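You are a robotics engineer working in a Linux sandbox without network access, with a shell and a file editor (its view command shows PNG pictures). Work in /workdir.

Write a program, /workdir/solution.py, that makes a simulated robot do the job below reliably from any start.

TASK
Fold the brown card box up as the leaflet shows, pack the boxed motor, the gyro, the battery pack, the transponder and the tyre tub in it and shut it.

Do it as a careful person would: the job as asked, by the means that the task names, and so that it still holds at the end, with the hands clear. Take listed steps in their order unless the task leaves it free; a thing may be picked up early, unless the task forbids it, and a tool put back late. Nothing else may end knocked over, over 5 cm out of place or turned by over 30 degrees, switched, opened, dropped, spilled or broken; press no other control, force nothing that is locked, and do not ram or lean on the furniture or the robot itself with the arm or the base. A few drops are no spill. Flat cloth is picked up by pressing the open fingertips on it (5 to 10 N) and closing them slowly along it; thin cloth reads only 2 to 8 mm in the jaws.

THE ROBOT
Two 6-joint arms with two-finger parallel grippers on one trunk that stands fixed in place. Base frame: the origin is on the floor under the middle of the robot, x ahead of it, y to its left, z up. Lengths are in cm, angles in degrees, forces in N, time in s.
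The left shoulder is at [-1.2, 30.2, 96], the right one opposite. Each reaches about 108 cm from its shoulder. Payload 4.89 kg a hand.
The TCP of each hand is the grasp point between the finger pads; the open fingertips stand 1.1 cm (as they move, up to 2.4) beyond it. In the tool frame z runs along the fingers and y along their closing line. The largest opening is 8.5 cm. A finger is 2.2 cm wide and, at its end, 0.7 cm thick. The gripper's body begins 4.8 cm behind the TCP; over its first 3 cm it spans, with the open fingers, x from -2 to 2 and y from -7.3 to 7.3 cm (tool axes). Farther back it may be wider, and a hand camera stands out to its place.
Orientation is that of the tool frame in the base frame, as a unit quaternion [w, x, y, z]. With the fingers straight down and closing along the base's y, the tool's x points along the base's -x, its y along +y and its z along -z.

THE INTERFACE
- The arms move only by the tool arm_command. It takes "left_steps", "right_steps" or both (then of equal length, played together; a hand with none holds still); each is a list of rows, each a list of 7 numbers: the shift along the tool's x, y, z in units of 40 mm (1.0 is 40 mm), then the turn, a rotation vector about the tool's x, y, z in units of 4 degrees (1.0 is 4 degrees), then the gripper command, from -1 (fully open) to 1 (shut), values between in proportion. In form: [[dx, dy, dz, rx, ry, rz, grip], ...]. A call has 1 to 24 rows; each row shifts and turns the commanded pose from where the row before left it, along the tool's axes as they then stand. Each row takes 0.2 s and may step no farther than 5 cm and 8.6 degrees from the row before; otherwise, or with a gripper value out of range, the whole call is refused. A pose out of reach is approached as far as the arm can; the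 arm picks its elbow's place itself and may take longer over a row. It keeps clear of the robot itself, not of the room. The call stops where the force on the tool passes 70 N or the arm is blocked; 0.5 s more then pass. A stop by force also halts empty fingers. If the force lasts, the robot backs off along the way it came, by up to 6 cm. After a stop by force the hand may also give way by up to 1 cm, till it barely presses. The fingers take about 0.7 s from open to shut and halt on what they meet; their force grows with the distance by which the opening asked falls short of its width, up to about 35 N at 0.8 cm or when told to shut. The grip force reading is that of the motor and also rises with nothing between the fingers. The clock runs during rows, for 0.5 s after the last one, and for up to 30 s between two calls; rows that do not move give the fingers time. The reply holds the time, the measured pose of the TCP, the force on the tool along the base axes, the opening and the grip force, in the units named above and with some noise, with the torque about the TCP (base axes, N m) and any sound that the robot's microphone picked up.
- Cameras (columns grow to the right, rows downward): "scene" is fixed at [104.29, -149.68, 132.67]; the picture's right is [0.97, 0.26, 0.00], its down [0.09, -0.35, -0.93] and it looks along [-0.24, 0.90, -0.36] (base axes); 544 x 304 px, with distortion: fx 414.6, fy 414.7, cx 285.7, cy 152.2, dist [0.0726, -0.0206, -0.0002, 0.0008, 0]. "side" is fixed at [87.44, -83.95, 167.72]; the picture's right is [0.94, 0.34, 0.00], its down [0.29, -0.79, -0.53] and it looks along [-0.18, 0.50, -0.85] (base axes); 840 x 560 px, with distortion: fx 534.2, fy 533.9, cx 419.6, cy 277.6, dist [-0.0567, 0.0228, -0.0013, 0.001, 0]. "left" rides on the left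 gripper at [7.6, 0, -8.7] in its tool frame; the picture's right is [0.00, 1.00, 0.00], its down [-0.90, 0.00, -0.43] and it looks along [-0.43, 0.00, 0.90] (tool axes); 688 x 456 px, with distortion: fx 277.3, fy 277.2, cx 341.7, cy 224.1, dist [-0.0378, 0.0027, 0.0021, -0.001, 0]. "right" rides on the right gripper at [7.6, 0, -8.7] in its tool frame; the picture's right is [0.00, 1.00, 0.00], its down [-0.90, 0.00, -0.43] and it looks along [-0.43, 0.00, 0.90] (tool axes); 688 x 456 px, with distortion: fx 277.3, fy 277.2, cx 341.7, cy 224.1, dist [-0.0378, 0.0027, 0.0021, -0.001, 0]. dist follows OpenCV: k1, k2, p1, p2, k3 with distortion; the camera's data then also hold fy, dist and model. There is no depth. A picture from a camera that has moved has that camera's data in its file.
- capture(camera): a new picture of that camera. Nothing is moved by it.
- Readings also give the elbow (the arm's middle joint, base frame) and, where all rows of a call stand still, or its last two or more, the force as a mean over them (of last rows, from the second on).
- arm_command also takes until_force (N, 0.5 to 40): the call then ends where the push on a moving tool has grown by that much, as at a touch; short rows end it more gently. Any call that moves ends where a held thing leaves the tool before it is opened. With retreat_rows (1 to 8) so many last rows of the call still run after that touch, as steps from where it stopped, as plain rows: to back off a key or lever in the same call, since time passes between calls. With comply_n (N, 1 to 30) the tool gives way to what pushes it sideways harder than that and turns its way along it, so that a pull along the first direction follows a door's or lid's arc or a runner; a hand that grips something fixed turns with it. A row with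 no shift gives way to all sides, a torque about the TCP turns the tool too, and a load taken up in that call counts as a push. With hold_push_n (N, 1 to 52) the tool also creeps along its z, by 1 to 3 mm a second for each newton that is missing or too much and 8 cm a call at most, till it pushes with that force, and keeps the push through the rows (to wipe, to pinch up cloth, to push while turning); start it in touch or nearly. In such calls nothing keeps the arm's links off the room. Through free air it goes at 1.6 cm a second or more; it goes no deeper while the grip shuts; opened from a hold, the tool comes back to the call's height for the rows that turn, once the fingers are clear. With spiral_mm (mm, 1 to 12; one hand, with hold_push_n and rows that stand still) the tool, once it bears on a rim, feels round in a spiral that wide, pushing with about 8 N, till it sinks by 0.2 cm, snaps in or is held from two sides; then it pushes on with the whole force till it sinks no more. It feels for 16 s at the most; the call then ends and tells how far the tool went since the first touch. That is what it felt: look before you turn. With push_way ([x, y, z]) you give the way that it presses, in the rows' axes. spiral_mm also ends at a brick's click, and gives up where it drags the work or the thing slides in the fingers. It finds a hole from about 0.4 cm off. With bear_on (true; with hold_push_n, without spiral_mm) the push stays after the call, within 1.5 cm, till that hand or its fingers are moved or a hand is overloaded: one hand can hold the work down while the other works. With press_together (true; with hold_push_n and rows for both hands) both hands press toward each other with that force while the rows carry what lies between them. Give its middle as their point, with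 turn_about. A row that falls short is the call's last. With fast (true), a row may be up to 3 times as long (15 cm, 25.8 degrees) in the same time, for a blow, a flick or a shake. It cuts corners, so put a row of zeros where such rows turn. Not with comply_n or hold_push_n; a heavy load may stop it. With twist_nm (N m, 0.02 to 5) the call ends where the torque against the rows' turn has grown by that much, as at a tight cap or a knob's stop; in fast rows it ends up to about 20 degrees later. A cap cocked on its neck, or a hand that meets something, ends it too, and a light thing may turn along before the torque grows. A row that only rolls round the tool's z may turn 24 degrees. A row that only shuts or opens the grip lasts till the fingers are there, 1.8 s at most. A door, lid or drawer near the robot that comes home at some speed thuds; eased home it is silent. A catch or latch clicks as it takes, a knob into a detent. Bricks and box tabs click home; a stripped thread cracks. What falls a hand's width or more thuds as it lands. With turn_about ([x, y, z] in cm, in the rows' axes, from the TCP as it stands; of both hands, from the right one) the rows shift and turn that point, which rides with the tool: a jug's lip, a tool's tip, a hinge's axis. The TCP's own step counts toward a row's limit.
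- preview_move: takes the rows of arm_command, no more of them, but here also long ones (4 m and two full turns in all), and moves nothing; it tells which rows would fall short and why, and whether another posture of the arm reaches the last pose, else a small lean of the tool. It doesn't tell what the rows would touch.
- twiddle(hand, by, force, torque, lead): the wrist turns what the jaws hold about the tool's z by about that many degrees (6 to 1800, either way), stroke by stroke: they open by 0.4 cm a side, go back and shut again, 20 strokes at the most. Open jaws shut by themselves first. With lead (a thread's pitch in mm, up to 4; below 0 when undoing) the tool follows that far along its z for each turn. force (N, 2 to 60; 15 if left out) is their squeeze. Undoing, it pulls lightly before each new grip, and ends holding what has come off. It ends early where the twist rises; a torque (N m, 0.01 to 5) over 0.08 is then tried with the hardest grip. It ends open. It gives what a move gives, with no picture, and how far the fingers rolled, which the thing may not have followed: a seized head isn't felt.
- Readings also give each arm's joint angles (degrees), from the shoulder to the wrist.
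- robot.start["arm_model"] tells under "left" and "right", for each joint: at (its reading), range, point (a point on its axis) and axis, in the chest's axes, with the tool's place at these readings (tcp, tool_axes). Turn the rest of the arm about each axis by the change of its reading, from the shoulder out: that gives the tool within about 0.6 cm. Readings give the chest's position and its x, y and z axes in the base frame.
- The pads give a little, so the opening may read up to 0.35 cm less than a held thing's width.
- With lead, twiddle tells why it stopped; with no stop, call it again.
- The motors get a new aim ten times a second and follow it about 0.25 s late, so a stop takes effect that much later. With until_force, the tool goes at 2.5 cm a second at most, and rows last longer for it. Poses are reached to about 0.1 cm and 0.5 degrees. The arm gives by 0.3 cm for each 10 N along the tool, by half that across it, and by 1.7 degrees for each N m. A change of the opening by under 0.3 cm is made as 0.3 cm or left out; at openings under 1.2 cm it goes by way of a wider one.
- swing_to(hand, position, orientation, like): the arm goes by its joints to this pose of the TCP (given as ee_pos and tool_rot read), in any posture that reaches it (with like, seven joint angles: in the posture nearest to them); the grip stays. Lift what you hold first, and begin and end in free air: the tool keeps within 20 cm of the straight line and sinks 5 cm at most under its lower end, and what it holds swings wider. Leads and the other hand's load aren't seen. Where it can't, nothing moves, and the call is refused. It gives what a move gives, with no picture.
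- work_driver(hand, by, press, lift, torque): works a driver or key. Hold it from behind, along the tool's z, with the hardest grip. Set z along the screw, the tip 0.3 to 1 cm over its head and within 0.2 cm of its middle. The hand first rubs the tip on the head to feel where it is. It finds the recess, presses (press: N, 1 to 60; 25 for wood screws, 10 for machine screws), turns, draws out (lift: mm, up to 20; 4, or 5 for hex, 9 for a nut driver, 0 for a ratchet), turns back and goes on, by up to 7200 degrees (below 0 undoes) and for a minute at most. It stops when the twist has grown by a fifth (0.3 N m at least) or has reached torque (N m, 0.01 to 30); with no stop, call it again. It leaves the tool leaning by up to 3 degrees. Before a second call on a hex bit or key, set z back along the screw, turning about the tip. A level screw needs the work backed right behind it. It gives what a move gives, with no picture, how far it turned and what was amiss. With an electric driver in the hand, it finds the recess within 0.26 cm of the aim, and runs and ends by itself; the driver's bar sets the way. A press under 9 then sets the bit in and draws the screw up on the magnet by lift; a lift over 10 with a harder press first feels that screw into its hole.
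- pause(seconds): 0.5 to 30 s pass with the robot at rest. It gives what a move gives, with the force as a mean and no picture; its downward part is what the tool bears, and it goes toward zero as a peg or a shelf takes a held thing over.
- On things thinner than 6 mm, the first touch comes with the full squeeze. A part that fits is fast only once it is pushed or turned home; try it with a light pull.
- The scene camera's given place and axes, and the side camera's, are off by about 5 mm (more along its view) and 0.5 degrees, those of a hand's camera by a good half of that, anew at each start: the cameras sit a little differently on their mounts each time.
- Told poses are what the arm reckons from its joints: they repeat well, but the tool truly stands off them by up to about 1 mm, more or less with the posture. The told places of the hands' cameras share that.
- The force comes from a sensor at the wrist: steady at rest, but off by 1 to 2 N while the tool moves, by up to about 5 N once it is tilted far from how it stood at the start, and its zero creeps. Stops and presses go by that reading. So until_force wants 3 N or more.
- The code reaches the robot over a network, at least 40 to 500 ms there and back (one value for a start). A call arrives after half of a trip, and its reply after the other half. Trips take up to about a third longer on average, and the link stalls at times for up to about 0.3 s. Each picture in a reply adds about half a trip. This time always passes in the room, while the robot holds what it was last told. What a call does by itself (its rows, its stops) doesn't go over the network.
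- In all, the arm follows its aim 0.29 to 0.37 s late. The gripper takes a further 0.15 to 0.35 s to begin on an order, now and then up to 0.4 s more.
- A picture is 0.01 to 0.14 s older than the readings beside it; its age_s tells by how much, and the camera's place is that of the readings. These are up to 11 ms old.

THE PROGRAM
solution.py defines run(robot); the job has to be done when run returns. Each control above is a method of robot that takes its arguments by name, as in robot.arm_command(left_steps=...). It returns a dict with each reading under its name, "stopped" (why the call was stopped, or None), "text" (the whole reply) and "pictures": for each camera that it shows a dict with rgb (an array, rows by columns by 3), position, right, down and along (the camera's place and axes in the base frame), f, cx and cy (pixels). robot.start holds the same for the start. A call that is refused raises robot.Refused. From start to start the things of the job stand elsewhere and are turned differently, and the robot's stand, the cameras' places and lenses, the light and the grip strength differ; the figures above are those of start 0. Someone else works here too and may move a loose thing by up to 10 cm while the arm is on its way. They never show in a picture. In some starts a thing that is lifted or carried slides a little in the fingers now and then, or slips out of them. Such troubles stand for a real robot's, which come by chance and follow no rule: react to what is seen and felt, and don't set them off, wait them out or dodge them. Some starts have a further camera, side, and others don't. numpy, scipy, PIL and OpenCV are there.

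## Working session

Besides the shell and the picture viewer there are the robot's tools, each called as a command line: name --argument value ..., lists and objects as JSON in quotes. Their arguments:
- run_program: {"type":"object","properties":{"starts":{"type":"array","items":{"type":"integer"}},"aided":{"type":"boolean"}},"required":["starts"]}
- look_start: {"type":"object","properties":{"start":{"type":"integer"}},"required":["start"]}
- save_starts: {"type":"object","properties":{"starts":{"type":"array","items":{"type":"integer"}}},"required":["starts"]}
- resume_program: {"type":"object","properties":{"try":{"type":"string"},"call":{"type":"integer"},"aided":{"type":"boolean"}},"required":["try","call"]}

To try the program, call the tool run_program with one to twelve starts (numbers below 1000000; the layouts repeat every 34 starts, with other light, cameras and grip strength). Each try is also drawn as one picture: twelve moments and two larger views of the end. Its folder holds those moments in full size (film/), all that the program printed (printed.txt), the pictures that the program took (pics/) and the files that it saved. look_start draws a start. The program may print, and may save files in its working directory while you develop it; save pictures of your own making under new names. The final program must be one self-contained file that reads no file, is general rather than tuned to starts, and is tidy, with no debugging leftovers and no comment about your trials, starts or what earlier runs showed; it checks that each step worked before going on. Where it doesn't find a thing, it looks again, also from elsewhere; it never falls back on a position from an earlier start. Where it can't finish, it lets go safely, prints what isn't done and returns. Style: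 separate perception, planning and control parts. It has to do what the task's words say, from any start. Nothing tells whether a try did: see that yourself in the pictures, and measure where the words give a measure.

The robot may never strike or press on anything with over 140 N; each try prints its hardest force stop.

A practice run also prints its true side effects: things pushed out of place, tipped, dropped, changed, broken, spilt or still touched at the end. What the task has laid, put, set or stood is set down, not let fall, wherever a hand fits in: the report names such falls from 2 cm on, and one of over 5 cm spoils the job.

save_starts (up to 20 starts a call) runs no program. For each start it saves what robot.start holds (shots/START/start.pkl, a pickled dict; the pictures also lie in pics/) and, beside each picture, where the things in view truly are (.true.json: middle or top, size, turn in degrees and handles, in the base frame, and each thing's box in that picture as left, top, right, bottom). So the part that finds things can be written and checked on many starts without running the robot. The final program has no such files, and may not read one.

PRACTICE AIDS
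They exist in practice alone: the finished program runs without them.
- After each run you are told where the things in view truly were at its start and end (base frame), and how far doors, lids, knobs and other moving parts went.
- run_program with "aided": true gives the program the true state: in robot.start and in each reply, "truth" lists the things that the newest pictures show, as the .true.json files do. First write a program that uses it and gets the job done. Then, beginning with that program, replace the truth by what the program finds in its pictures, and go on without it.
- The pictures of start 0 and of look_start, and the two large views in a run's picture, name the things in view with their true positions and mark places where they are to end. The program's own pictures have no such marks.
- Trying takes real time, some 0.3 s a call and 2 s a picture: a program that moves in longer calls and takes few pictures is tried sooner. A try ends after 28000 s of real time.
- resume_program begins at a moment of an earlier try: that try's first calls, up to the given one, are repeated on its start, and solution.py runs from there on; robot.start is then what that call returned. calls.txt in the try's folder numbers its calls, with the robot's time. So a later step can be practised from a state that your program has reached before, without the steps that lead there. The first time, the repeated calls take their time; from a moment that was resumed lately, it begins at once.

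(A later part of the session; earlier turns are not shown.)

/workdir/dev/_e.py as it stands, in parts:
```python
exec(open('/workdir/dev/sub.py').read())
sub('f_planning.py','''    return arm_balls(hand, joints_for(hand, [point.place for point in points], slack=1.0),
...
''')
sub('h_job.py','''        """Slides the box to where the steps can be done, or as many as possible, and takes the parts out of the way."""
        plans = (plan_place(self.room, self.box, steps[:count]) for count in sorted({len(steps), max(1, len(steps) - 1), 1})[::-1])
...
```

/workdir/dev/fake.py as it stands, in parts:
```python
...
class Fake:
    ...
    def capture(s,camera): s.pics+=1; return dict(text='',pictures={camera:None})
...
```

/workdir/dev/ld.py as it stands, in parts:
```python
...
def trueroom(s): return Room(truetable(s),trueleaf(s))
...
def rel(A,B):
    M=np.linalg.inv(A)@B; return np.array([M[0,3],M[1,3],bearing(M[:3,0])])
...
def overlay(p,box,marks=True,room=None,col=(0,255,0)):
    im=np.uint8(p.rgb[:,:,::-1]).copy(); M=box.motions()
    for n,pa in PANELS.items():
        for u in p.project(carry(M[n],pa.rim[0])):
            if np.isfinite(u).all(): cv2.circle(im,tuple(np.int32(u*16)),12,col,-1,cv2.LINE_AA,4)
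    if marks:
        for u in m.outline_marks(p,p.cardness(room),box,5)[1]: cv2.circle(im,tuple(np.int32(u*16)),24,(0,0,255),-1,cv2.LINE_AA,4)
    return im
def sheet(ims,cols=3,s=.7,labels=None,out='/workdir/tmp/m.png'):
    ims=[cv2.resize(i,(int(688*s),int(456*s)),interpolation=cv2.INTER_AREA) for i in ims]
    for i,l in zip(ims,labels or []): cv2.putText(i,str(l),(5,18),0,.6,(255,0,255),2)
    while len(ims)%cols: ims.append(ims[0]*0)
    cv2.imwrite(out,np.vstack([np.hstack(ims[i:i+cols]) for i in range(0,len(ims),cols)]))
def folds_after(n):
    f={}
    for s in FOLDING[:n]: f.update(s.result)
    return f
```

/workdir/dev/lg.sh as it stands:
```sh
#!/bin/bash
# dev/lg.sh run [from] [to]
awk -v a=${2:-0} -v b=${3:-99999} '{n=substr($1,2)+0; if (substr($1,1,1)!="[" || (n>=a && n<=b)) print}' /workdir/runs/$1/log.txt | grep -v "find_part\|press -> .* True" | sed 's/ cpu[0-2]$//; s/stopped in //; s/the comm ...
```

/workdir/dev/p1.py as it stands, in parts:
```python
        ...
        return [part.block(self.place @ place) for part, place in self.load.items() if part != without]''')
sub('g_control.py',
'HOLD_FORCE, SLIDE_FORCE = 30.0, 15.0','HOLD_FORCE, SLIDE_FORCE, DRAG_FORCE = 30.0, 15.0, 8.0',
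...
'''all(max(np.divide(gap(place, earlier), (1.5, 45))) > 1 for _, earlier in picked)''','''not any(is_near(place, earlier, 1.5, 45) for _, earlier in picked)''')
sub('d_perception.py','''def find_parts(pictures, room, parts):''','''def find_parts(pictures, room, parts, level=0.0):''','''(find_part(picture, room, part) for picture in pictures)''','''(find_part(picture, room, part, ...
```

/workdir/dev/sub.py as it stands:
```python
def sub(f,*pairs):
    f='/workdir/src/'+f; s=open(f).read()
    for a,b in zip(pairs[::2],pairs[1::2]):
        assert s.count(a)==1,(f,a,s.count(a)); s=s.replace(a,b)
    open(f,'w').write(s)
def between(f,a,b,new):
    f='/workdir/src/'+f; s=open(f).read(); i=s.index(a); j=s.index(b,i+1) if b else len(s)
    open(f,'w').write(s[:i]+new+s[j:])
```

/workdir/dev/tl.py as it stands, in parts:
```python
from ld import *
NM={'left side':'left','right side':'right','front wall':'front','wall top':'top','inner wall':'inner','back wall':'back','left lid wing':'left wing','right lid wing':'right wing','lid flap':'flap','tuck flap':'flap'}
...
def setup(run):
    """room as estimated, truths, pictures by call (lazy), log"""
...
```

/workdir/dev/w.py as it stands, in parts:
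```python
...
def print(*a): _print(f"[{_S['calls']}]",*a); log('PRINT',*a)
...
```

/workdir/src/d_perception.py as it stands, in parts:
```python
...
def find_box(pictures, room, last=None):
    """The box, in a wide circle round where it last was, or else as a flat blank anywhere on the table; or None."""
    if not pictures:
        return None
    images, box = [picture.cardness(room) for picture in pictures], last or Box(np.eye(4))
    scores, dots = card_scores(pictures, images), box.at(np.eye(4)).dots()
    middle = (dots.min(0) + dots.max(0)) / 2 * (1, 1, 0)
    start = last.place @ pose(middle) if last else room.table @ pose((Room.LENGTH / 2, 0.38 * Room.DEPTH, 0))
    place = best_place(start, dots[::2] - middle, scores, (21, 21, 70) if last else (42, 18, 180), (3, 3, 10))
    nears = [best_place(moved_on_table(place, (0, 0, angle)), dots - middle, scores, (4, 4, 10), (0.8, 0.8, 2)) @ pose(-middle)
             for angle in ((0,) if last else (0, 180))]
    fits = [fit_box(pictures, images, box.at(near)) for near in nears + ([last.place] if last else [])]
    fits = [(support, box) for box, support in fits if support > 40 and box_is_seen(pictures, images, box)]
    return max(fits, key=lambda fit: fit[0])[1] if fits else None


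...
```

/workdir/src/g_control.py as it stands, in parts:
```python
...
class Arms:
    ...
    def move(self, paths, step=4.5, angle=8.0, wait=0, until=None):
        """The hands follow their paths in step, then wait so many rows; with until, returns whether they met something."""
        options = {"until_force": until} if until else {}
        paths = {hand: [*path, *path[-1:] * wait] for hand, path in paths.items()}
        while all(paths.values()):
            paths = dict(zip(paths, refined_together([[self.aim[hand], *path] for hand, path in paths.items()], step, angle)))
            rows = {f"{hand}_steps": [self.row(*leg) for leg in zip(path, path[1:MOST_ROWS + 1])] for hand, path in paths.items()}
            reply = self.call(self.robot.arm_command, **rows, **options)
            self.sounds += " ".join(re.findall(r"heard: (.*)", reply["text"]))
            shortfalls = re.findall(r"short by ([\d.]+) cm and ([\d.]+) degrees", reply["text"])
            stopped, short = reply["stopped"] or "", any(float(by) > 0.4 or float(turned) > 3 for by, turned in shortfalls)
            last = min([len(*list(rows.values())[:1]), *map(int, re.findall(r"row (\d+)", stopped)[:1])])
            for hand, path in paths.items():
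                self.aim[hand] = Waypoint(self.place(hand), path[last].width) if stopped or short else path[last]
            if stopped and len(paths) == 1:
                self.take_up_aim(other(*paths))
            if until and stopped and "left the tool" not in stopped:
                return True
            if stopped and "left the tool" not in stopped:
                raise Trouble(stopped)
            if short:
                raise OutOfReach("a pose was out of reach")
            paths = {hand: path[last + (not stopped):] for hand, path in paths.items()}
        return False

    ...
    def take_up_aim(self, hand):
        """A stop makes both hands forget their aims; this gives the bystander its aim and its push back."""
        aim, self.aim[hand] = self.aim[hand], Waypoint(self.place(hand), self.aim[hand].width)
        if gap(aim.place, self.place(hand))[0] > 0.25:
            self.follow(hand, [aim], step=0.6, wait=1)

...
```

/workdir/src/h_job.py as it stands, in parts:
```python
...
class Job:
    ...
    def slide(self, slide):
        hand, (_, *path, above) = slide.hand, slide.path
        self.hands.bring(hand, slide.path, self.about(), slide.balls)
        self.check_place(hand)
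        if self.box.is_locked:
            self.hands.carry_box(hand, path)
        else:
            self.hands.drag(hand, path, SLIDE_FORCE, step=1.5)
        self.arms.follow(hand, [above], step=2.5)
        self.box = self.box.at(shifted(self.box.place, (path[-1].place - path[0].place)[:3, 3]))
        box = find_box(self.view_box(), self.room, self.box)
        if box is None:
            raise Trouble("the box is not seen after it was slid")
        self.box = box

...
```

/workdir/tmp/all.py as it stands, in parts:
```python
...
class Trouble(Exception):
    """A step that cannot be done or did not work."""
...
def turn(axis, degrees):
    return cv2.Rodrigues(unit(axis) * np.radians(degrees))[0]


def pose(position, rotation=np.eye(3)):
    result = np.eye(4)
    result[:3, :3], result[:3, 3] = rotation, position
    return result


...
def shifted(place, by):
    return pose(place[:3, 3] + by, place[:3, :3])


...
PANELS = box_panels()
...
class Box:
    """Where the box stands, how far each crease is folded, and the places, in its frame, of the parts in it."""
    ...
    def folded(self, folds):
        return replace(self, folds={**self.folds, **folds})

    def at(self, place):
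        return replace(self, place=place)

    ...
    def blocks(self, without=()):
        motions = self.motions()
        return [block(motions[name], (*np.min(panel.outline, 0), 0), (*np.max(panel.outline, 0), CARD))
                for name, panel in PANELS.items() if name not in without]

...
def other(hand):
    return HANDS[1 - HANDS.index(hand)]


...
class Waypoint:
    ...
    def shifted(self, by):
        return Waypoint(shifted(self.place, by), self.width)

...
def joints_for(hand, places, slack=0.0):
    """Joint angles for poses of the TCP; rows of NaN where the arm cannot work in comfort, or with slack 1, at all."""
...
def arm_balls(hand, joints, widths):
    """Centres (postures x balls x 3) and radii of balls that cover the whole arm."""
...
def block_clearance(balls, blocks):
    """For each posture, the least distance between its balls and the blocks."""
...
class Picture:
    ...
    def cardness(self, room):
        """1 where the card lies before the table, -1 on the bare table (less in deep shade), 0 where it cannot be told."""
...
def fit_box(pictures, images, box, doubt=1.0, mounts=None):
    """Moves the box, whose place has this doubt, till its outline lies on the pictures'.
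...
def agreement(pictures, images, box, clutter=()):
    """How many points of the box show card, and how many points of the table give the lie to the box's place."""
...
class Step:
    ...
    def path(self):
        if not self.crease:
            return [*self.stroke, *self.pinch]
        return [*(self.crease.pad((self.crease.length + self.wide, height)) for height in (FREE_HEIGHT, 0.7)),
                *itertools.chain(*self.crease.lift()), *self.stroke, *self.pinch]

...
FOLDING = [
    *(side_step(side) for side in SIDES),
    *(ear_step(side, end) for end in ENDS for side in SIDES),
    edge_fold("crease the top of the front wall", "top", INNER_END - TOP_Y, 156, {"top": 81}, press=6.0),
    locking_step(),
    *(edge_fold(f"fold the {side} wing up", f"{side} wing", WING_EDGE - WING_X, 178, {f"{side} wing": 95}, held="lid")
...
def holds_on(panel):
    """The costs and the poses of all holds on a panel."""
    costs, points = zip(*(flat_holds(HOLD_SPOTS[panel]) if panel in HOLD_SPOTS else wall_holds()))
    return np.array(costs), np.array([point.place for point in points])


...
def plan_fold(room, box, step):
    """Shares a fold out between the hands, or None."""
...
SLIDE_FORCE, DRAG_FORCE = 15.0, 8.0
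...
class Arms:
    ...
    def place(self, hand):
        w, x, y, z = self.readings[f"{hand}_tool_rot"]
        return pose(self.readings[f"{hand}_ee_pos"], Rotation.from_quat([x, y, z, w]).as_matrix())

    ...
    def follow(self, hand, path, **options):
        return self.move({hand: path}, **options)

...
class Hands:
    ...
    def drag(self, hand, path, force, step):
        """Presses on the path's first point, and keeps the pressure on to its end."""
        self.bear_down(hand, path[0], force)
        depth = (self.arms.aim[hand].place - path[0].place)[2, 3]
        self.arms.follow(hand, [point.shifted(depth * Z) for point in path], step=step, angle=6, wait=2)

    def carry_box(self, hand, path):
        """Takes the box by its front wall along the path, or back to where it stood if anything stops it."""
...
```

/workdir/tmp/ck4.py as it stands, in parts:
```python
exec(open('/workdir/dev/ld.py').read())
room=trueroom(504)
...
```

View /workdir/tmp/m.png

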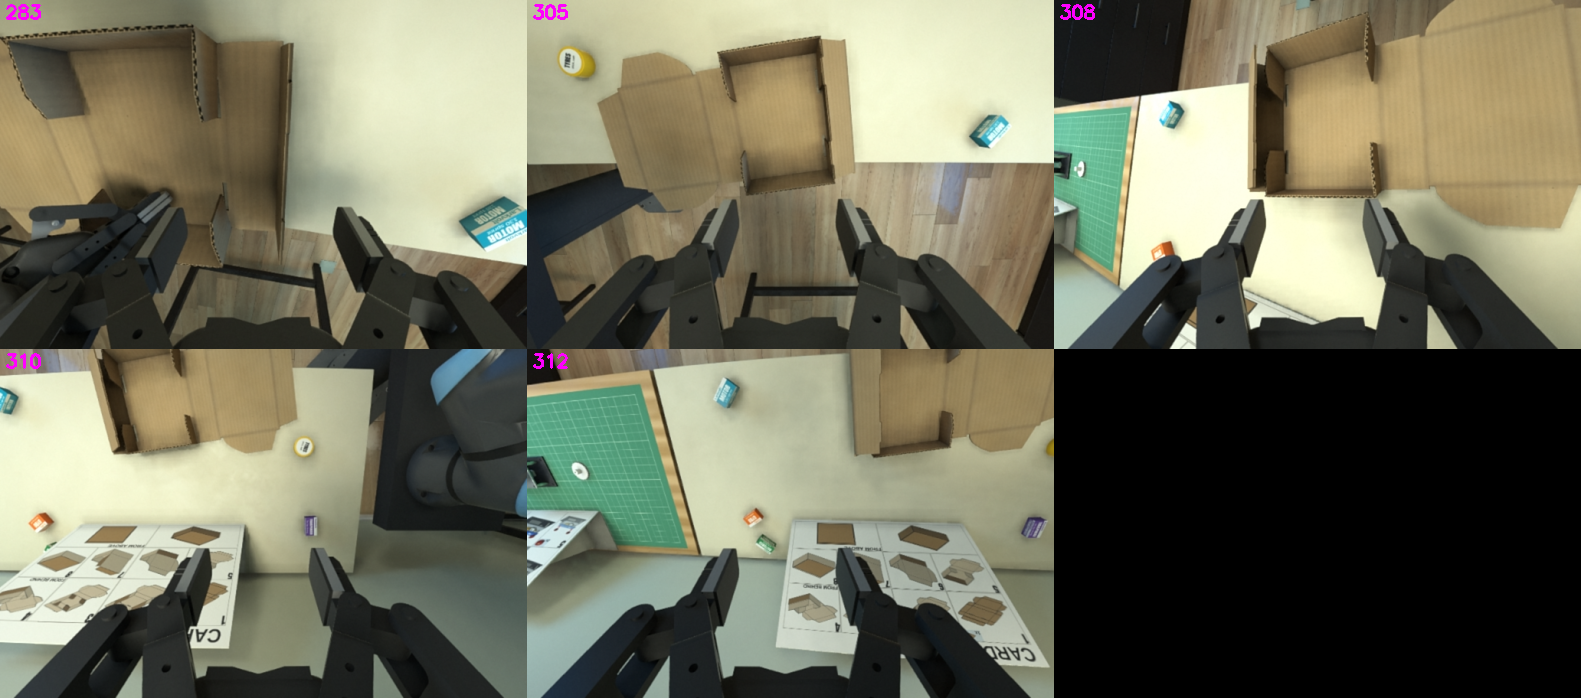

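```bash
cd /workdir; W=300 dev/lg.sh 103_start604 225 390 | grep "fold_state\|take_up\|plan_place\|slide" | awk '!s[$0]++' | cut -c1-290; grep -c . runs/103_start604/truth.jsonl; grep -l "FORCE" runs/0[7-9]*/log.txt runs/1*/log.txt | wc -l;  grep -h -B4 "FORCE" runs/0[89]*/log.txt runs/1*/log.txt | grep "FORCE\|lift_edge\|take_up" | cut -c1-150 | head -40
```

```text
[229 701s] take_up -> left rolled False hold [0.   4.79 2.74] lean 32
[251 764s] fold_state -> {top: 84} n1 truth {left front ear: 93, left side: 85, inner wall: 3, left back ear: 94, right front ear: 93, front wall: 1, wall top: 81, right side: 85, right back ear: 93}
[251 764s] fold_state -> {top: 86} n1 truth {left front ear: 93, left side: 85, inner wall: 3, left back ear: 94, right front ear: 93, front wall: 1, wall top: 81, right side: 85, right back ear: 93}
[251 764s] take_up ======== roll the front wall over the ears
[251 764s] plan_place -> 6 steps none cpu8
[251 764s] plan_place -> 5 steps none cpu7
[251 764s] plan_place -> 1 steps (48.0,7.5,97)
[251 764s] slide left from (54.2,8.3,97)
[262 804s] slide -> (49.6,7.6,97)boxerr [0.23 0.25] 0.1
[262 804s] slide left from (49.6,7.6,97)
[273 826s] slide -> (48.4,7.5,97)boxerr [0.27 0.24] -0.3
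[285 856s] take_up -> left rolled False hold [-5.65  1.12  2.95] lean 32 cpu18
[305 912s] fold_state -> {front: 50, top: 70, inner: 55} n1 truth {inner wall: 33, left front ear: 93, left side: 78, left back ear: 93, wall top: 55, front wall: 52, right front ear: 93, right back ear: 93, right side: 83}
[308 923s] fold_state -> {front: 55, top: 81, inner: 0} n2 truth {right back ear: 93, right side: 83, right front ear: 93, inner wall: 33, left back ear: 93, wall top: 55, front wall: 52}
[312 933s] take_up ======== roll the front wall over the ears
[324 967s] take_up -> left rolled False hold [-5.65  1.12  2.95] lean 32
[334 998s] fold_state -> {front: 55, top: 81, inner: 0} n1 truth {inner wall: 42, left front ear: 93, left side: 78, left back ear: 93, wall top: 44, front wall: 52, right front ear: 93, right back ear: 93, right side: 83}
[334 998s] fold_state -> {front: 50, top: 70, inner: 55} n1 truth {inner wall: 42, left front ear: 93, left side: 78, left back ear: 93, wall top: 44, front wall: 52, right front ear: 93, right back ear: 93, right side: 83}
[337 1008s] fold_state -> {front: 55, top: 81, inner: 0} n2 truth {right back ear: 93, right side: 83, right front ear: 93, inner wall: 42, wall top: 44, left back ear: 93, front wall: 52}
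[341 1018s] take_up ======== roll the front wall over the ears
[351 1051s] take_up -> left rolled False hold [-5.65  1.12  2.95] lean 32
[361 1083s] fold_state -> {front: 50, top: 70, inner: 55} n1 truth {inner wall: 48, left side: 78, left front ear: 87, left back ear: 93, wall top: 42, front wall: 52, right front ear: 93, right back ear: 93, right side: 83}
[364 1094s] fold_state -> {front: 55, top: 81, inner: 0} n2 truth {right back ear: 93, right side: 83, right front ear: 93, inner wall: 48, wall top: 42, left back ear: 93, front wall: 52}
[368 1104s] take_up ======== roll the front wall over the ears
[378 1137s] take_up -> left rolled False hold [-0.86  4.99  2.52] lean 45
[389 1174s] fold_state -> {front: 90, top: 83, inner: 96, left: 90, right: 90} n1 truth {wall top: 80, left side: 89, left front ear: 90, left back ear: 94, inner wall: 99, front wall: 90, right front ear: 90, right back ear: 93, right side: 89}
[389 1174s] take_up ======== fold the left wing up
117
1
[294 877s] lift_edge -> felt [0.   0.13] True cpu0
[296 889s] FORCE {'left': array([-12.,  -2.,  44.])}
```

```bash
cd /workdir; cat src/f_planning_places.py | head -150; cat > /tmp/t.py <<'E'
exec(open('/workdir/dev/tl.py').read().replace('from ld import *',"exec(open('/workdir/dev/ld.py').read())"))
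room=trueroom(604)
f=folds_after(7); f.update(left=85,right=85)
box=Box(room.table@pose((48.4,7.5,0),turn(Z,97)),f)
step=FOLDING[7]
t=plan_fold(room,box,step)
print(t.hand,t.hold.place[:3,3])
costs,places=holds_on('floor')
for tcp in ([-5.65,1.12,2.95],[-0.86,4.99,2.52]):
  for i in np.flatnonzero(np.linalg.norm(places[:,:3,3]-tcp,axis=1)<0.05):
    j=joints_for('right',[box.place@places[i]])
    if np.isnan(j).any(): continue
    b=arm_balls('right',j,0.0)
    for s in (78,85,90):
        print(tcp,i,s,[ (n,round(float(block_clearance(b,[bl])[0]),2)) for n,bl in zip(PANELS,box.folded({'left':s,'right':s,'front':90,'top':80,'inner':4}).blocks()) if block_clearance(b,[bl])[0]<1.5])
E
cd dev; python3 /tmp/t.py
```

```text
# ======================================================================================
# Planning: where the box and the parts go
# ======================================================================================

PART_REACH = 3.0
TABLE_FRICTION = 0.5
DRAG_LENGTH, SWEEP_LENGTH, SWEEP_HEIGHT = 5.0, 13.0, 5.5
SLOTS = [(4.1, 3.4), (4.1, -2.4), (-1.2, 3.4), (-1.2, -2.4)]
ROUND_SLOT = (-5.8, 0.5)
STOWAGE = ((-8.3, -5.6), (8.3, 6.9))


def clear_of_fixtures(room, box, places):
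    """For each place, how far the card would keep from the leaflet and the wall."""
    rim = box.at(np.eye(4)).rim()[::2]
    return block_clearance((rim @ np.swapaxes(places[:, :3, :3], 1, 2) + places[:, None, :3, 3], 0.0), room.fixtures())


def lies_safely(room, places):
    """For each place, whether the box's floor and lid would lie well on the table."""
    return np.min([room.inside(places[:, :3] @ (0, y, 0, 1)) for y in (-WALL_Y, LID_Y, (LID_Y + FLAP_Y) / 2)], 0) > 4.0


def ease_of(room, places, path):
    """For each place of the box, how much room and joint travel the better hand has left along the path."""
    keys = path[::max(1, len(path) // 9)] + path[-1:]
    best = np.full(len(places), -np.inf)
    for hand, rolled in itertools.product(HANDS, (False, True)):
        poses = places[:, None] @ np.array([point.place for point in placed(keys, np.eye(4), rolled)])
        joints = joints_for(hand, poses.reshape(-1, 4, 4)).reshape(len(places), len(keys), 6)
        fine = np.flatnonzero(np.isfinite(joints).all((1, 2)) & (np.ptp(joints[..., 5], axis=1) < 200) & (best < 5))
        if len(fine):
            balls = arm_balls(hand, joints[fine].reshape(-1, 6), np.tile([point.width for point in keys], len(fine)))
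            travel = np.minimum(joints[fine] - JOINT_LOW, JOINT_HIGH - joints[fine]).min((1, 2))
            best[fine] = np.maximum(best[fine], np.minimum(room.clearance(balls).reshape(len(fine), -1).min(1), travel / 4))
    return best


def plan_steps(room, box, steps, hitches):
    """The space that the hands take for all the steps, or None if one of them cannot be done here.

    hitches counts how often each step could not be done at other places; the likeliest to fail are tried first.
    """
    boxes = dict(zip(steps, itertools.accumulate(steps, lambda before, step: before.folded(step.result), initial=box)))
    taken = []
    for step in sorted(steps, key=lambda step: -hitches[step]):
        team = plan_step(room, boxes[step], step)
        if team is None:
            hitches[step] += 1
            return None
        taken.append(team.balls)
    return joined(*taken)


def plan_place(room, box, steps):
    """A place for the box with room for the steps, not far from where it is, and the space that they take; or None."""
    facing = bearing(box.place[:3, 0]) - bearing(room.table[:3, 0])
    grid = np.array(list(itertools.product(np.arange(14.0, 84, 2), np.arange(6.0, 28, 1.5), facing + np.arange(-65, 66, 5))))
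    places = np.array([box.place, *(moved_on_table(room.table, change) for change in grid)])
    costs = np.r_[-1.0, (np.linalg.norm(places[1:, :3, 3] - box.place[:3, 3], axis=1) + np.abs(grid[:, 2] - facing) / 2) / 25]
    places, costs = (column[lies_safely(room, places)] for column in (places, costs))
    ease = np.minimum(clear_of_fixtures(room, box, places), 5.0)
    for path in [step.path for step in steps[::-1]] + (list(tuck_strokes(WALL_LEANS[0])) if SHUTTING in steps else []):
        places, costs, ease = (column[ease > LEAST_ROOM + 0.4] for column in (places, costs, ease))
        ease = np.minimum(ease, ease_of(room, places, path))
    tried, hitches = [], Counter()
    for place in (places[index] for index in np.argsort(costs - ease) if ease[index] > LEAST_ROOM + 0.4):
        if len(tried) < 50 and all(not is_near(place, earlier, 3, 7) for earlier in tried):
            tried.append(place)
            taken = plan_steps(room, box.at(place), steps, hitches)
            if taken:
                return place, taken
    return None


def finger_turn(start, end):
    """Card that is slid by pressing on it lags behind the fingers, so they turn farther than it should."""
    return np.clip(2.2 * turn_between(start, end)[2], -50, 50)


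def plan_route(room, box, goal):
    """Places along which the box slides to the goal, drawn away from the leaflet on the way if need be.

    Card that is slid by pressing on it turns only while it moves, so it goes to and fro if the way is short.
    """
    along, back = room.table[:3, :2].T
    missing = abs(finger_turn(box.place, goal)) / 1.5 - gap(box.place, goal)[0]
    strokes = 0 if box.is_locked else int(max(0.0, missing) / 10 + 0.8)
    shares = np.linspace(0, 1, 4 * max(strokes, 2) + 1)
    sway = np.copysign(3.0, (goal - box.place)[:3, 3] @ along) * sin(360 * strokes * shares)
    routes = [np.array([shifted(blend(box.place, goal, share), aside * along - detour * sin(180 * share ** 0.6) * back)
                        for share, aside in zip(shares, sway)]) for detour in (0, 3, 6)]
    return max(routes, key=lambda route: min(clear_of_fixtures(room, box, route[1:]).min(), 1.0)
               - 9 * (not lies_safely(room, route[1:]).all()))


def slide_paths(box, route):
    """Paths of a hand that takes the box along the route: by its front wall, or else by pressing on its floor."""
    if box.is_locked:
        grip = FRONT_CREASE.pad((0.15, 2.8), 0, 1.0).opened(3.0)
        return [[(grip.rolled() if rolled else grip).moved(place) for place in route] for rolled in (False, True)]
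    angles = np.linspace(-0.5, 0.5, len(route)) * finger_turn(route[0], route[-1])
    return [[fingertip_at(place[:3, 3] + CARD * Z, -Z, turn(Z, start + angle) @ box.place[:3, 0], OPEN)
             for place, angle in zip(route, angles)] for start in range(0, 360, 180 if box.folds else 45)]


def plan_slide(room, box, route):
    """The sweep of the hand that slides the box, from above its start to above its end, or None."""
    sweeps = [sweep_of(room, hand, [path[0].shifted(HOLD_APPROACH * Z), *path, path[-1].shifted(HOLD_APPROACH * Z)])
              for path in slide_paths(box, route) for hand in HANDS]
    return max((sweep for sweep in sweeps if sweep and sweep.room > LEAST_ROOM), key=lambda sweep: sweep.room, default=None)


def card_balls(box, places):
    """Balls that cover the card at these places."""
    dots = box.at(np.eye(4)).dots()
    return np.array([carry(place, dots) for place in places]), np.full(len(dots), 1.5)


def room_around(points, taken):
    """How far a part at each of the points would keep from the space taken."""
    points, (centres, radii) = np.reshape(points, (-1, 1, 3)) + Z, joined(taken)
    low = centres[0, :, 2] - radii < points[..., 2].max() + 8
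    return ball_clearance((points, np.array([PART_REACH])), (centres[:, low], radii[low]))


def parking_places(room, start, near, taken, others):
    """Free places on the table, with their costs, near a point; the best are those that a hand reaches straight down."""
    spots = carry(room.table, list(itertools.product(np.arange(5.0, 96, 2), np.arange(5.0, 46, 2), [0])))
    free = np.minimum(room_around(spots, taken), block_clearance((spots[:, None], PART_REACH), room.fixtures()))
    for place in others:
        free = np.minimum(free, np.linalg.norm(spots - place[:3, 3], axis=1) - 2 * PART_REACH)
    upright = np.array([pose(spot) for spot in spots])
    ease, leaning = (np.min([ease_of(room, upright, [fingertip_at(up * Z, along, closing, 5.0) for up in (0.5, 9)])
                             for closing in (X, Y)], 0) for along in (-Z, 0.6 * X - Z))
    costs = (np.linalg.norm(spots - near, axis=1) / 25 - np.minimum(free, 5.0)
             + np.where(ease > LEAST_ROOM, -0.3 * np.minimum(ease, 3.0), 4.0))
    picked = []
    for index in np.argsort(costs):
        if free[index] > 1.5 and max(ease[index], leaning[index]) > LEAST_ROOM and len(picked) < 12 and all(
                np.linalg.norm(spots[index] - spots[earlier]) > 4 for earlier in picked):
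            picked.append(index)
    return [(costs[index] + abs(angle) / 200, pose(spots[index], turn(Z, angle) @ start[:3, :3]))
            for index in picked for angle in range(-135, 181, 45)]


def stowage_room(part, place):
    """How far a part at this place in the box's frame keeps from where the wings and the flap come down."""
    points = carry(place, part.waist)[:, :2]
    return min((points - STOWAGE[0]).min(), (STOWAGE[1] - points).min())
left [-5.65  1.12  2.95]
[-5.65, 1.12, 2.95] 226 78 [('floor', 0.28), ('left', 0.21), ('left back ear', 0.51)]
[-5.65, 1.12, 2.95] 226 85 [('floor', 0.28), ('left', 0.04), ('left back ear', 0.48)]
[-5.65, 1.12, 2.95] 226 90 [('floor', 0.28), ('left', -0.05), ('left back ear', 0.76)]
[-0.86, 4.99, 2.52] 881 78 [('floor', -0.3), ('back', 1.09), ('lid', 1.49), ('left back ear', 0.21)]
[-0.86, 4.99, 2.52] 881 85 [('floor', -0.3), ('back', 1.09), ('lid', 1.49), ('left back ear', -0.01)]
[-0.86, 4.99, 2.52] 881 90 [('floor', -0.3), ('back', 1.09), ('lid', 1.49), ('left back ear', -0.22)]
[-0.86, 4.99, 2.52] 883 78 [('floor', -0.3), ('back', 1.09), ('lid', 1.49), ('left back ear', 0.21)]
[-0.86, 4.99, 2.52] 883 85 [('floor', -0.3), ('back', 1.09), ('lid', 1.49), ('left back ear', -0.01)]
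[-0.86, 4.99, 2.52] 883 90 [('floor', -0.3), ('back', 1.09), ('lid', 1.49), ('left back ear', -0.22)]
```

```bash
cd /workdir; cat > /tmp/t.py <<'E'
exec(open('/workdir/dev/tl.py').read().replace('from ld import *',"exec(open('/workdir/dev/ld.py').read())"))
room,T,C,P,log=setup('103_start604')
print([n for n in C if 490<n<525])
p=P(510); tb=T[510]
print(rel(room.table,tb.place))
f=folds_after(11)
box=Box(room.table@pose((36.1,12.9,0),turn(Z,121)),f,tb.load)
ims=[overlay(p,box,True,room),overlay(p,Box(tb.place,f),True,room)]
im=[p.cardness(room)]
ims.append(cv2.cvtColor(np.uint8(127+127*im[0]),cv2.COLOR_GRAY2BGR))
for b in (box,Box(tb.place,f,tb.load)):
    bb,s=fit_box([p],im,b); print(rel(room.table,bb.place),s,agreement([p],im,bb))
q=P(512); ims.append(overlay(q,box,True,room))
for b in (box,Box(tb.place,f,tb.load)):
    bb,s=fit_box([q],[q.cardness(room)],b); print(rel(room.table,bb.place),s,agreement([q],[q.cardness(room)],bb))
sheet(ims,2,1.0)
E
cd dev; python3 /tmp/t.py;  W=250 ./lg.sh 103_start604 440 494 | grep "plan_place\|slide"
```

```text
[492, 496, 510, 512, 518, 520]
[ 39.87  15.01 119.83]
[ 35.66  12.55 119.92] 51 (np.int64(169), np.int64(16))
[ 40.08  15.02 119.68] 206 (np.int64(176), np.int64(1))
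[ 36.19  12.37 123.14] 16 (np.int64(153), np.int64(6))
[ 40.11  15.01 119.78] 85 (np.int64(126), np.int64(0))
[478 1430s] plan_place -> 2 steps (40.0,15.0,119) cpu5
[492 1482s] slide left from (48.8,7.7,99)
```

View /workdir/tmp/m.png

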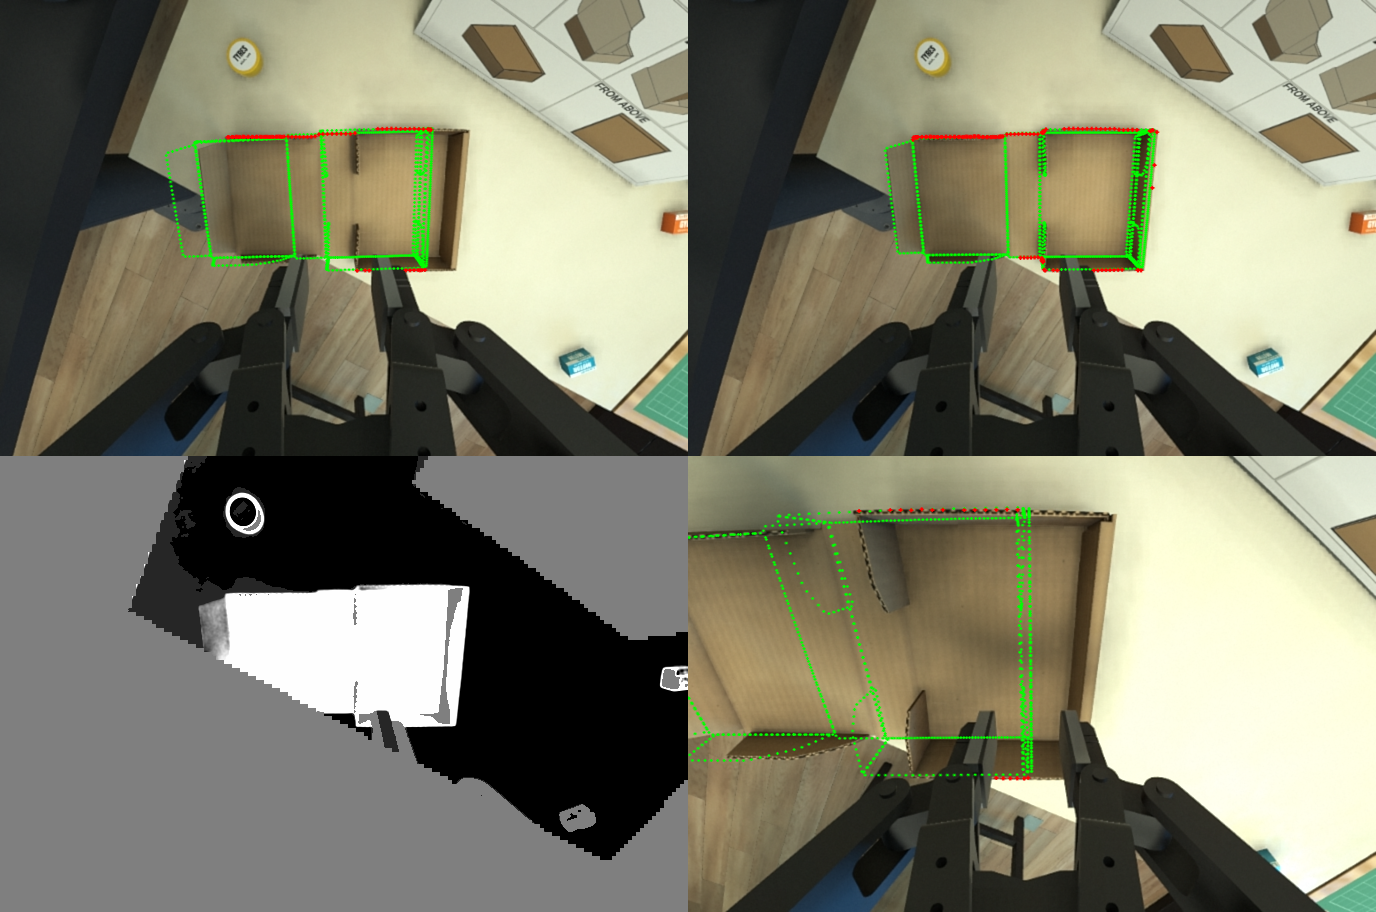

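```bash
cd /workdir; cat > /tmp/t.py <<'E'
exec(open('/workdir/dev/sub.py').read())
sub('d_perception.py','''    fits = [fit_box(pictures, images, box.at(near)) for near in nears + ([last.place] if last else [])]
''','''    nears += [last.place, nears[0] @ pose(4 * Y), nears[0] @ pose(-4 * Y)] if last else []
    fits = [fit_box(pictures, images, box.at(near)) for near in nears]
''')
sub('h_job.py','''            self.hands.carry_box(hand, path)
        else:
            self.hands.drag(hand, path, SLIDE_FORCE, step=1.5)
        self.arms.follow(hand, [above], step=2.5)
        self.box = self.box.at(shifted(self.box.place, (path[-1].place - path[0].place)[:3, 3]))
''','''            self.hands.carry_box(hand, path)
            motion = path[-1].place @ np.linalg.inv(path[0].place)
        else:
            self.hands.drag(hand, path, SLIDE_FORCE, step=1.5)
            motion = pose((path[-1].place - path[0].place)[:3, 3])
        self.box = self.box.at(motion @ self.box.place)
        self.arms.follow(hand, [above], step=2.5)
''')
E
python3 /tmp/t.py; cat dev/mk.sh; cat > solution.py <<'E'
import numpy as np
def run(robot):
    s=robot.start
    print(s['text'][:1800])
    r=robot.pause(seconds=1); print(r['text'][:1200])
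    for c in ('left','right','scene'): robot.capture(camera=c)
E
```

```text
#!/bin/bash
cd /workdir; python - "$@" <<'P'
import sys,glob
open('solution.py','w').write('\n\n'.join(open(f).read() for f in sorted(glob.glob('src/*.py'))+sys.argv[1:]))
P
```

resume_program --try "103_start601" --call 456 --aided true

```text
start 601: the program ran to its end; ended at 1357 s after 4 calls; force stops 1, the hardest at 70 N; side effects: parcel roll is still touched; parcel flap is still touched; picture: runs/105_start601/film.png
truly, at the start (base frame, cm): brown card box middle [80.0, -28.9, 74.1], turned 55.0 degrees; boxed motor middle [95.0, -54.5, 75.2], turned -79.0 degrees; brown card box inside top [79.9, -28.8, 74.3], turned 55.0 degrees; gyro middle [88.6, -49.9, 75.0], turned -109.0 degrees; battery pack middle [106.2, -46.4, 75.2], turned -64.0 degrees; transponder middle [64.7, 18.0, 75.0], turned -111.0 degrees; tyre tub middle [62.2, 2.6, 75.1], turned 20.0 degrees; brown card box right lid wing middle [70.3, -8.4, 74.1], turned to 0.0 degrees (shut 90.0, open 0.0); brown card box lid flap middle [56.8, -12.5, 74.1], turned to 0.0 degrees (shut 90.0, open 0.0); brown card box lid middle [64.2, -17.6, 74.1], turned to 0.0 degrees (shut 90.0, open 0.0); brown card box right back ear middle [78.9, -13.2, 74.1], turned to 0.0 degrees (shut 90.0, open 0.0); brown card box left lid wing middle [57.5, -26.6, 74.1], turned to 0.0 degrees (shut 90.0, open 0.0); card box leaflet middle [93.4, -5.6, 88.5], turned -45.0 degrees; brown card box left back ear middle [64.9, -33.1, 74.1], turned to 0.0 degrees (shut 90.0, open 0.0); brown card box back wall middle [71.9, -23.1, 74.1], turned to -0.0 degrees (shut 90.0, open 0.0); brown card box left side middle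 [73.0, -38.8, 74.1], turned to 0.0 degrees (shut 90.0, open 0.0)
truly, at the end (base frame, cm): brown card box middle [74.9, -26.8, 74.1], turned 54.0 degrees; boxed motor middle [78.9, -24.8, 75.5], turned -36.0 degrees; brown card box inside top [74.7, -26.7, 74.3], turned 54.0 degrees; gyro middle [74.2, -21.5, 75.3], turned -36.0 degrees; battery pack middle [71.2, -26.0, 75.5], turned 144.0 degrees; transponder middle [76.0, -29.6, 75.3], turned -36.0 degrees; tyre tub middle [70.9, -31.3, 75.4], turned 32.0 degrees; brown card box wall top middle [80.6, -30.9, 79.3], turned to 85.0 degrees (shut 90.0, open 0.0); brown card box lid flap middle [53.2, -11.3, 79.7], turned to 61.1 degrees (shut 90.0, open 0.0); brown card box front wall middle [80.9, -31.1, 76.7], turned to 89.5 degrees (shut 90.0, open 0.0); brown card box inner wall middle [80.3, -30.7, 76.8], turned to 94.2 degrees (shut 90.0, open 0.0); brown card box left front ear middle [76.7, -36.4, 76.8], turned to 89.6 degrees (shut 90.0, open 0.0); brown card box right front ear middle [84.6, -25.4, 76.8], turned to 89.6 degrees (shut 90.0, open 0.0); brown card box lid middle [59.2, -15.6, 76.4], turned to -1.2 degrees (shut 90.0, open 0.0); brown card box left lid wing middle [54.0, -23.0, 78.4], turned to 96.3 degrees (shut 90.0, open 0.0); brown card box right lid wing middle [64.5, -8.3, 78.4], turned to 96.2 degrees (shut 90.0, open 0.0)
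truly, parts that move: brown card box right lid wing turns from 90 (shut) to 0 (open) degrees: 0 at the start, 0 to 166.8 on the way, 96.2 at the end; brown card box lid flap turns from 90 (shut) to 0 (open) degrees: 0 at the start, 0 to 94 on the way, 61.1 at the end; brown card box lid turns from 90 (shut) to 0 (open) degrees: 0 at the start, -1.2 to 13.1 on the way, -1.2 at the end; brown card box right back ear turns from 90 (shut) to 0 (open) degrees: 0 at the start, -29.5 to 163.2 on the way, 92.8 at the end; brown card box left lid wing turns from 90 (shut) to 0 (open) degrees: 0 at the start, 0 to 167.3 on the way, 96.3 at the end; brown card box left back ear turns from 90 (shut) to 0 (open) degrees: 0 at the start, -30.9 to 163.9 on the way, 92.9 at the end; brown card box back wall turns from 90 (shut) to 0 (open) degrees: -0 at the start, -0.2 to 11.8 on the way, 11.8 at the end; brown card box left side turns from 90 (shut) to 0 (open) degrees: 0 at the start, -0.1 to 146 on the way, 88.9 at the end
clock: 1353.7
left_ee_pos: [51.91, -10.44, 77.2]
left_tool_rot: [0.168, -0.424, 0.828, -0.326]
left_force: [2.5, 0.3, 5.2]
left_torque: [0.38, 0.68, -0.17]
left_width: 0.19
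left_grasp_force: 0.0
left_joint angles: [38.4, 47.2, 0.0, 112.5, 202.6, 91.9, 92.0]
left_elbow: [30.01, 22.1, 124.88]
right_ee_pos: [81.53, -31.67, 81.57]
right_tool_rot: [-0.068, 0.93, -0.299, -0.204]
right_force: [-0.8, 0.0, 5.4]
right_torque: [-0.19, -0.29, -0.02]
right_width: 0.0
right_grasp_force: 12.9
right_joint angles: [-6.3, 57.9, 0.0, 49.0, 85.0, 77.8, -153.0]
right_elbow: [41.9, -45.19, 118.59]
left joints allow a turn about the tool's z of: [260.0, -80.0]
chest position: [-0.02, -0.01, 96.02]
chest axes: [[1.0, 0.0, 0.0002], [0.0, 1.0, -0.0001], [-0.0002, 0.0001, 1.0]]
stops so far: 1, the hardest at 70 N
stopped in row 6 (right hand): the force on the tool passed its limit at 70 N (the readings are from after the stop); the commanded pose is now the measured one
clock: 1355.5
left_ee_pos: [51.88, -10.42, 77.19]
left_tool_rot: [0.168, -0.424, 0.828, -0.325]
left_force: [2.4, 0.3, 5.3]
left_mean force: [2.17, 0.3, 5.4]
left_torque: [0.38, 0.69, -0.17]
left_width: 0.19
left_grasp_force: 0.0
left_joint angles: [38.4, 47.1, 0.0, 112.6, 202.6, 91.9, 91.9]
left_elbow: [30.01, 22.1, 124.88]
right_ee_pos: [81.53, -31.67, 81.57]
right_tool_rot: [-0.068, 0.93, -0.299, -0.204]
right_force: [-0.6, 0.1, 5.8]
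right_mean force: [-0.8, 0.22, 5.74]
right_torque: [-0.18, -0.26, 0.0]
right_width: 0.0
right_grasp_force: 13.1
right_joint angles: [-6.3, 57.8, 0.0, 49.1, 85.0, 77.8, -152.9]
right_elbow: [41.78, -45.2, 118.59]
chest position: [-0.02, -0.01, 96.02]
chest axes: [[1.0, 0.0, 0.0001], [0.0, 1.0, 0.0], [-0.0001, 0.0, 1.0]]
stops so far: 1, the hardest at 70 N
```

```bash
cd /workdir; cat > /tmp/t.py <<'E'
exec(open('/workdir/dev/sub.py').read())
sub('g_control.py','''        """The hands follow their paths in step, then wait so many rows; with until, returns whether they met something."""
        options = {"until_force": until} if until else {}
''','''        """The hands follow their paths in step, then wait so many rows; with until, returns whether they met something.

        They go on after a stop that did not concern them: once for a jolt to a hand that stands by, and for a lost touch.
        """
        options, jolts = {"until_force": until} if until else {}, 0
''','''            if stopped and len(paths) == 1:
                self.take_up_aim(other(*paths))
            if until and stopped and "left the tool" not in stopped:
                return True
            if stopped and "left the tool" not in stopped:
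                raise Trouble(stopped)
''','''            is_jolt = len(paths) == 1 and f"({other(*paths)} hand): the force" in stopped
            jolts += is_jolt
            if stopped and len(paths) == 1 and jolts < 2:
                self.take_up_aim(other(*paths))
            if stopped and "left the tool" not in stopped and not (is_jolt and jolts < 2):
                if until and not is_jolt:
                    return True
                raise Trouble(stopped)
''')
E
python3 /tmp/t.py; sed -n 50,85p src/g_control.py; cat src/b_box.py | sed -n 60,177p
```

```text
        return self.call(self.robot.capture, camera=camera)["pictures"][camera]

    @staticmethod
    def row(start, end):
        shift = start.place[:3, :3].T @ (end.place[:3, 3] - start.place[:3, 3]) / 4
        return [*map(float, shift), *map(float, turn_between(start.place, end.place) / 4),
                float(np.clip(1 - 2 * end.width / OPEN, -1, 1))]

    def move(self, paths, step=4.5, angle=8.0, wait=0, until=None):
        """The hands follow their paths in step, then wait so many rows; with until, returns whether they met something.

        They go on after a stop that did not concern them: once for a jolt to a hand that stands by, and for a lost touch.
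        """
        options, jolts = {"until_force": until} if until else {}, 0
        paths = {hand: [*path, *path[-1:] * wait] for hand, path in paths.items()}
        while all(paths.values()):
            paths = dict(zip(paths, refined_together([[self.aim[hand], *path] for hand, path in paths.items()], step, angle)))
            rows = {f"{hand}_steps": [self.row(*leg) for leg in zip(path, path[1:MOST_ROWS + 1])] for hand, path in paths.items()}
            reply = self.call(self.robot.arm_command, **rows, **options)
            self.sounds += " ".join(re.findall(r"heard: (.*)", reply["text"]))
            shortfalls = re.findall(r"short by ([\d.]+) cm and ([\d.]+) degrees", reply["text"])
            stopped, short = reply["stopped"] or "", any(float(by) > 0.4 or float(turned) > 3 for by, turned in shortfalls)
            last = min([len(*list(rows.values())[:1]), *map(int, re.findall(r"row (\d+)", stopped)[:1])])
            for hand, path in paths.items():
                self.aim[hand] = Waypoint(self.place(hand), path[last].width) if stopped or short else path[last]
            is_jolt = len(paths) == 1 and f"({other(*paths)} hand): the force" in stopped
            jolts += is_jolt
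            if stopped and len(paths) == 1 and jolts < 2:
                self.take_up_aim(other(*paths))
            if stopped and "left the tool" not in stopped and not (is_jolt and jolts < 2):
                if until and not is_jolt:
                    return True
                raise Trouble(stopped)
            if short:
                raise OutOfReach("a pose was out of reach")
            paths = {hand: path[last + (not stopped):] for hand, path in paths.items()}
        "front": panel("floor", 0, -WALL_Y, -Y, strip(SIDE_X, -WALL_Y, -TOP_Y)),
        "top": panel("front", 0, -TOP_Y, -Y, strip(9.35, -TOP_Y, -INNER_Y)),
        "inner": panel("top", 0, -INNER_Y, -Y, strip(9.35, -INNER_Y, -INNER_END, 9.1)),
        "back": panel("floor", 0, WALL_Y, Y, strip(SIDE_X, WALL_Y, LID_Y)),
        "lid": panel("back", 0, LID_Y, Y, strip(WING_X, LID_Y, FLAP_Y)),
        "flap": panel("lid", 0, FLAP_Y, Y, strip(8.8, FLAP_Y, FLAP_END, 7.6)),
    }
    for side, sign in SIDES.items():
        panels[side] = panel("floor", sign * SIDE_X, 0, sign * X, [
            (sign * x, y) for x, y in ((SIDE_X, -EAR_Y), (SIDE_EDGE, -EAR_Y), (SIDE_EDGE, EAR_Y), (SIDE_X, EAR_Y))])
        for end, way in ENDS.items():
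            panels[f"{side} {end} ear"] = panel(side, sign * SIDE_X, way * EAR_Y, way * Y, [
                (sign * x, way * y) for x, y in ((10.1, EAR_Y), (14.7, EAR_Y), (14.55, 11.1), (13.4, EAR_END),
                                                 (10.1, EAR_END))])
        panels[f"{side} wing"] = panel("lid", sign * WING_X, WING_MIDDLE, sign * X, [
            (sign * x, y) for x, y in ((WING_X, 12.9), (11.7, 14.5), (WING_EDGE, 17.8), (WING_EDGE, 24.05),
                                       (WING_X, 25.75))])
    return panels


SIDES = {"left": -1, "right": 1}
ENDS = {"front": -1, "back": 1}
PANELS = box_panels()


def hanging_on(name):
    """The panel and all that turn with it."""
    return [name] + [below for child, panel in PANELS.items() if panel.parent == name for below in hanging_on(child)]


def sprung_back(folded):
    """The angle at which a crease rests after it was folded so far."""
    return max(0.0, 0.58 * (folded - 8))


@dataclass
class Box:
    """Where the box stands, how far each crease is folded, and the places, in its frame, of the parts in it."""
    place: np.ndarray
    folds: dict = field(default_factory=dict)
    load: dict = field(default_factory=dict)

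    @property
    def is_locked(self):
        return self.folds.get("inner", 0) > 45

    def folded(self, folds):
        return replace(self, folds={**self.folds, **folds})

    def at(self, place):
        return replace(self, place=place)

    def dots(self):
        motions = self.motions()
        return np.concatenate([carry(motions[name], panel.dots) for name, panel in PANELS.items()])

    def rim(self):
        motions = self.motions()
        return np.concatenate([carry(motions[name], panel.rim[0][::2]) for name, panel in PANELS.items()])

    def motions(self):
        """For each panel, what takes it from the flat blank's axes to the base frame."""
        motions = {None: self.place}
        for name, panel in PANELS.items():
            motions[name] = motions[panel.parent] @ swing(panel.hinge, panel.axis, self.folds.get(name, 0.0))
        return motions

    def blocks(self, without=()):
        motions = self.motions()
        return [block(motions[name], (*np.min(panel.outline, 0), 0), (*np.max(panel.outline, 0), CARD))
                for name, panel in PANELS.items() if name not in without]

    def load_blocks(self, without=None):
        return [part.block(self.place @ place) for part, place in self.load.items() if part != without]


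@dataclass(frozen=True)
class Part:
    """A thing to pack: its length, width and height, the range of its hue and how vivid it is at least."""
    name: str
    size: tuple
    hues: tuple
    vividness: float
    is_round: bool = False

    @cached_property
    def corners(self):
        if self.is_round:
            foot = [self.size[0] / 2 * heading(angle) for angle in range(0, 360, 20)]
        else:
            foot = [np.multiply(self.size, (x, y, 0)) / 2 for x in (-1, 1) for y in (-1, 1)]
        return np.concatenate([foot, foot + self.size[2] * Z])

    @cached_property
    def waist(self):
        """Points round the part and in its middle, at half its height."""
        hull = cv2.convexHull(np.float32(self.corners[:, :2]))[:, 0]
        return np.array([(x, y, self.size[2] / 2) for x, y in [(0, 0), *hull, *border(hull, 1.0)[0]]])

    def outline(self, grown):
        """Points round the part's foot, so far outside it."""
        if self.is_round:
            return np.array([(self.size[0] / 2 + grown) * heading(angle) for angle in range(0, 360, 15)])
        corner = np.multiply(self.size, 0.5) + grown
        return border(corner * [(1, 1, 0), (-1, 1, 0), (-1, -1, 0), (1, -1, 0)], 0.6)[0]

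    def matched(self, place, like):
        """The same place, turned as near to like as the part's symmetry allows."""
        angle = 0.0 if self.is_round else wrapped(bearing(place[:3, 0]) - bearing(like[:3, 0]), 180)
        return pose(place[:3, 3], turn(Z, angle) @ like[:3, :3])

    def block(self, place):
        return block(place, self.corners.min(0), self.corners.max(0))


PARTS = (Part("boxed motor", (4.8, 3.0, 2.4), (182, 215), 0.65), Part("gyro", (4.2, 3.2, 2.0), (12, 37), 0.8),
         Part("battery pack", (5.0, 2.6, 2.5), (130, 181), 0.33), Part("transponder", (4.6, 2.8, 2.0), (230, 285), 0.45),
         Part("tyre tub", (4.4, 4.4, 2.3), (41, 66), 0.55, is_round=True))
```

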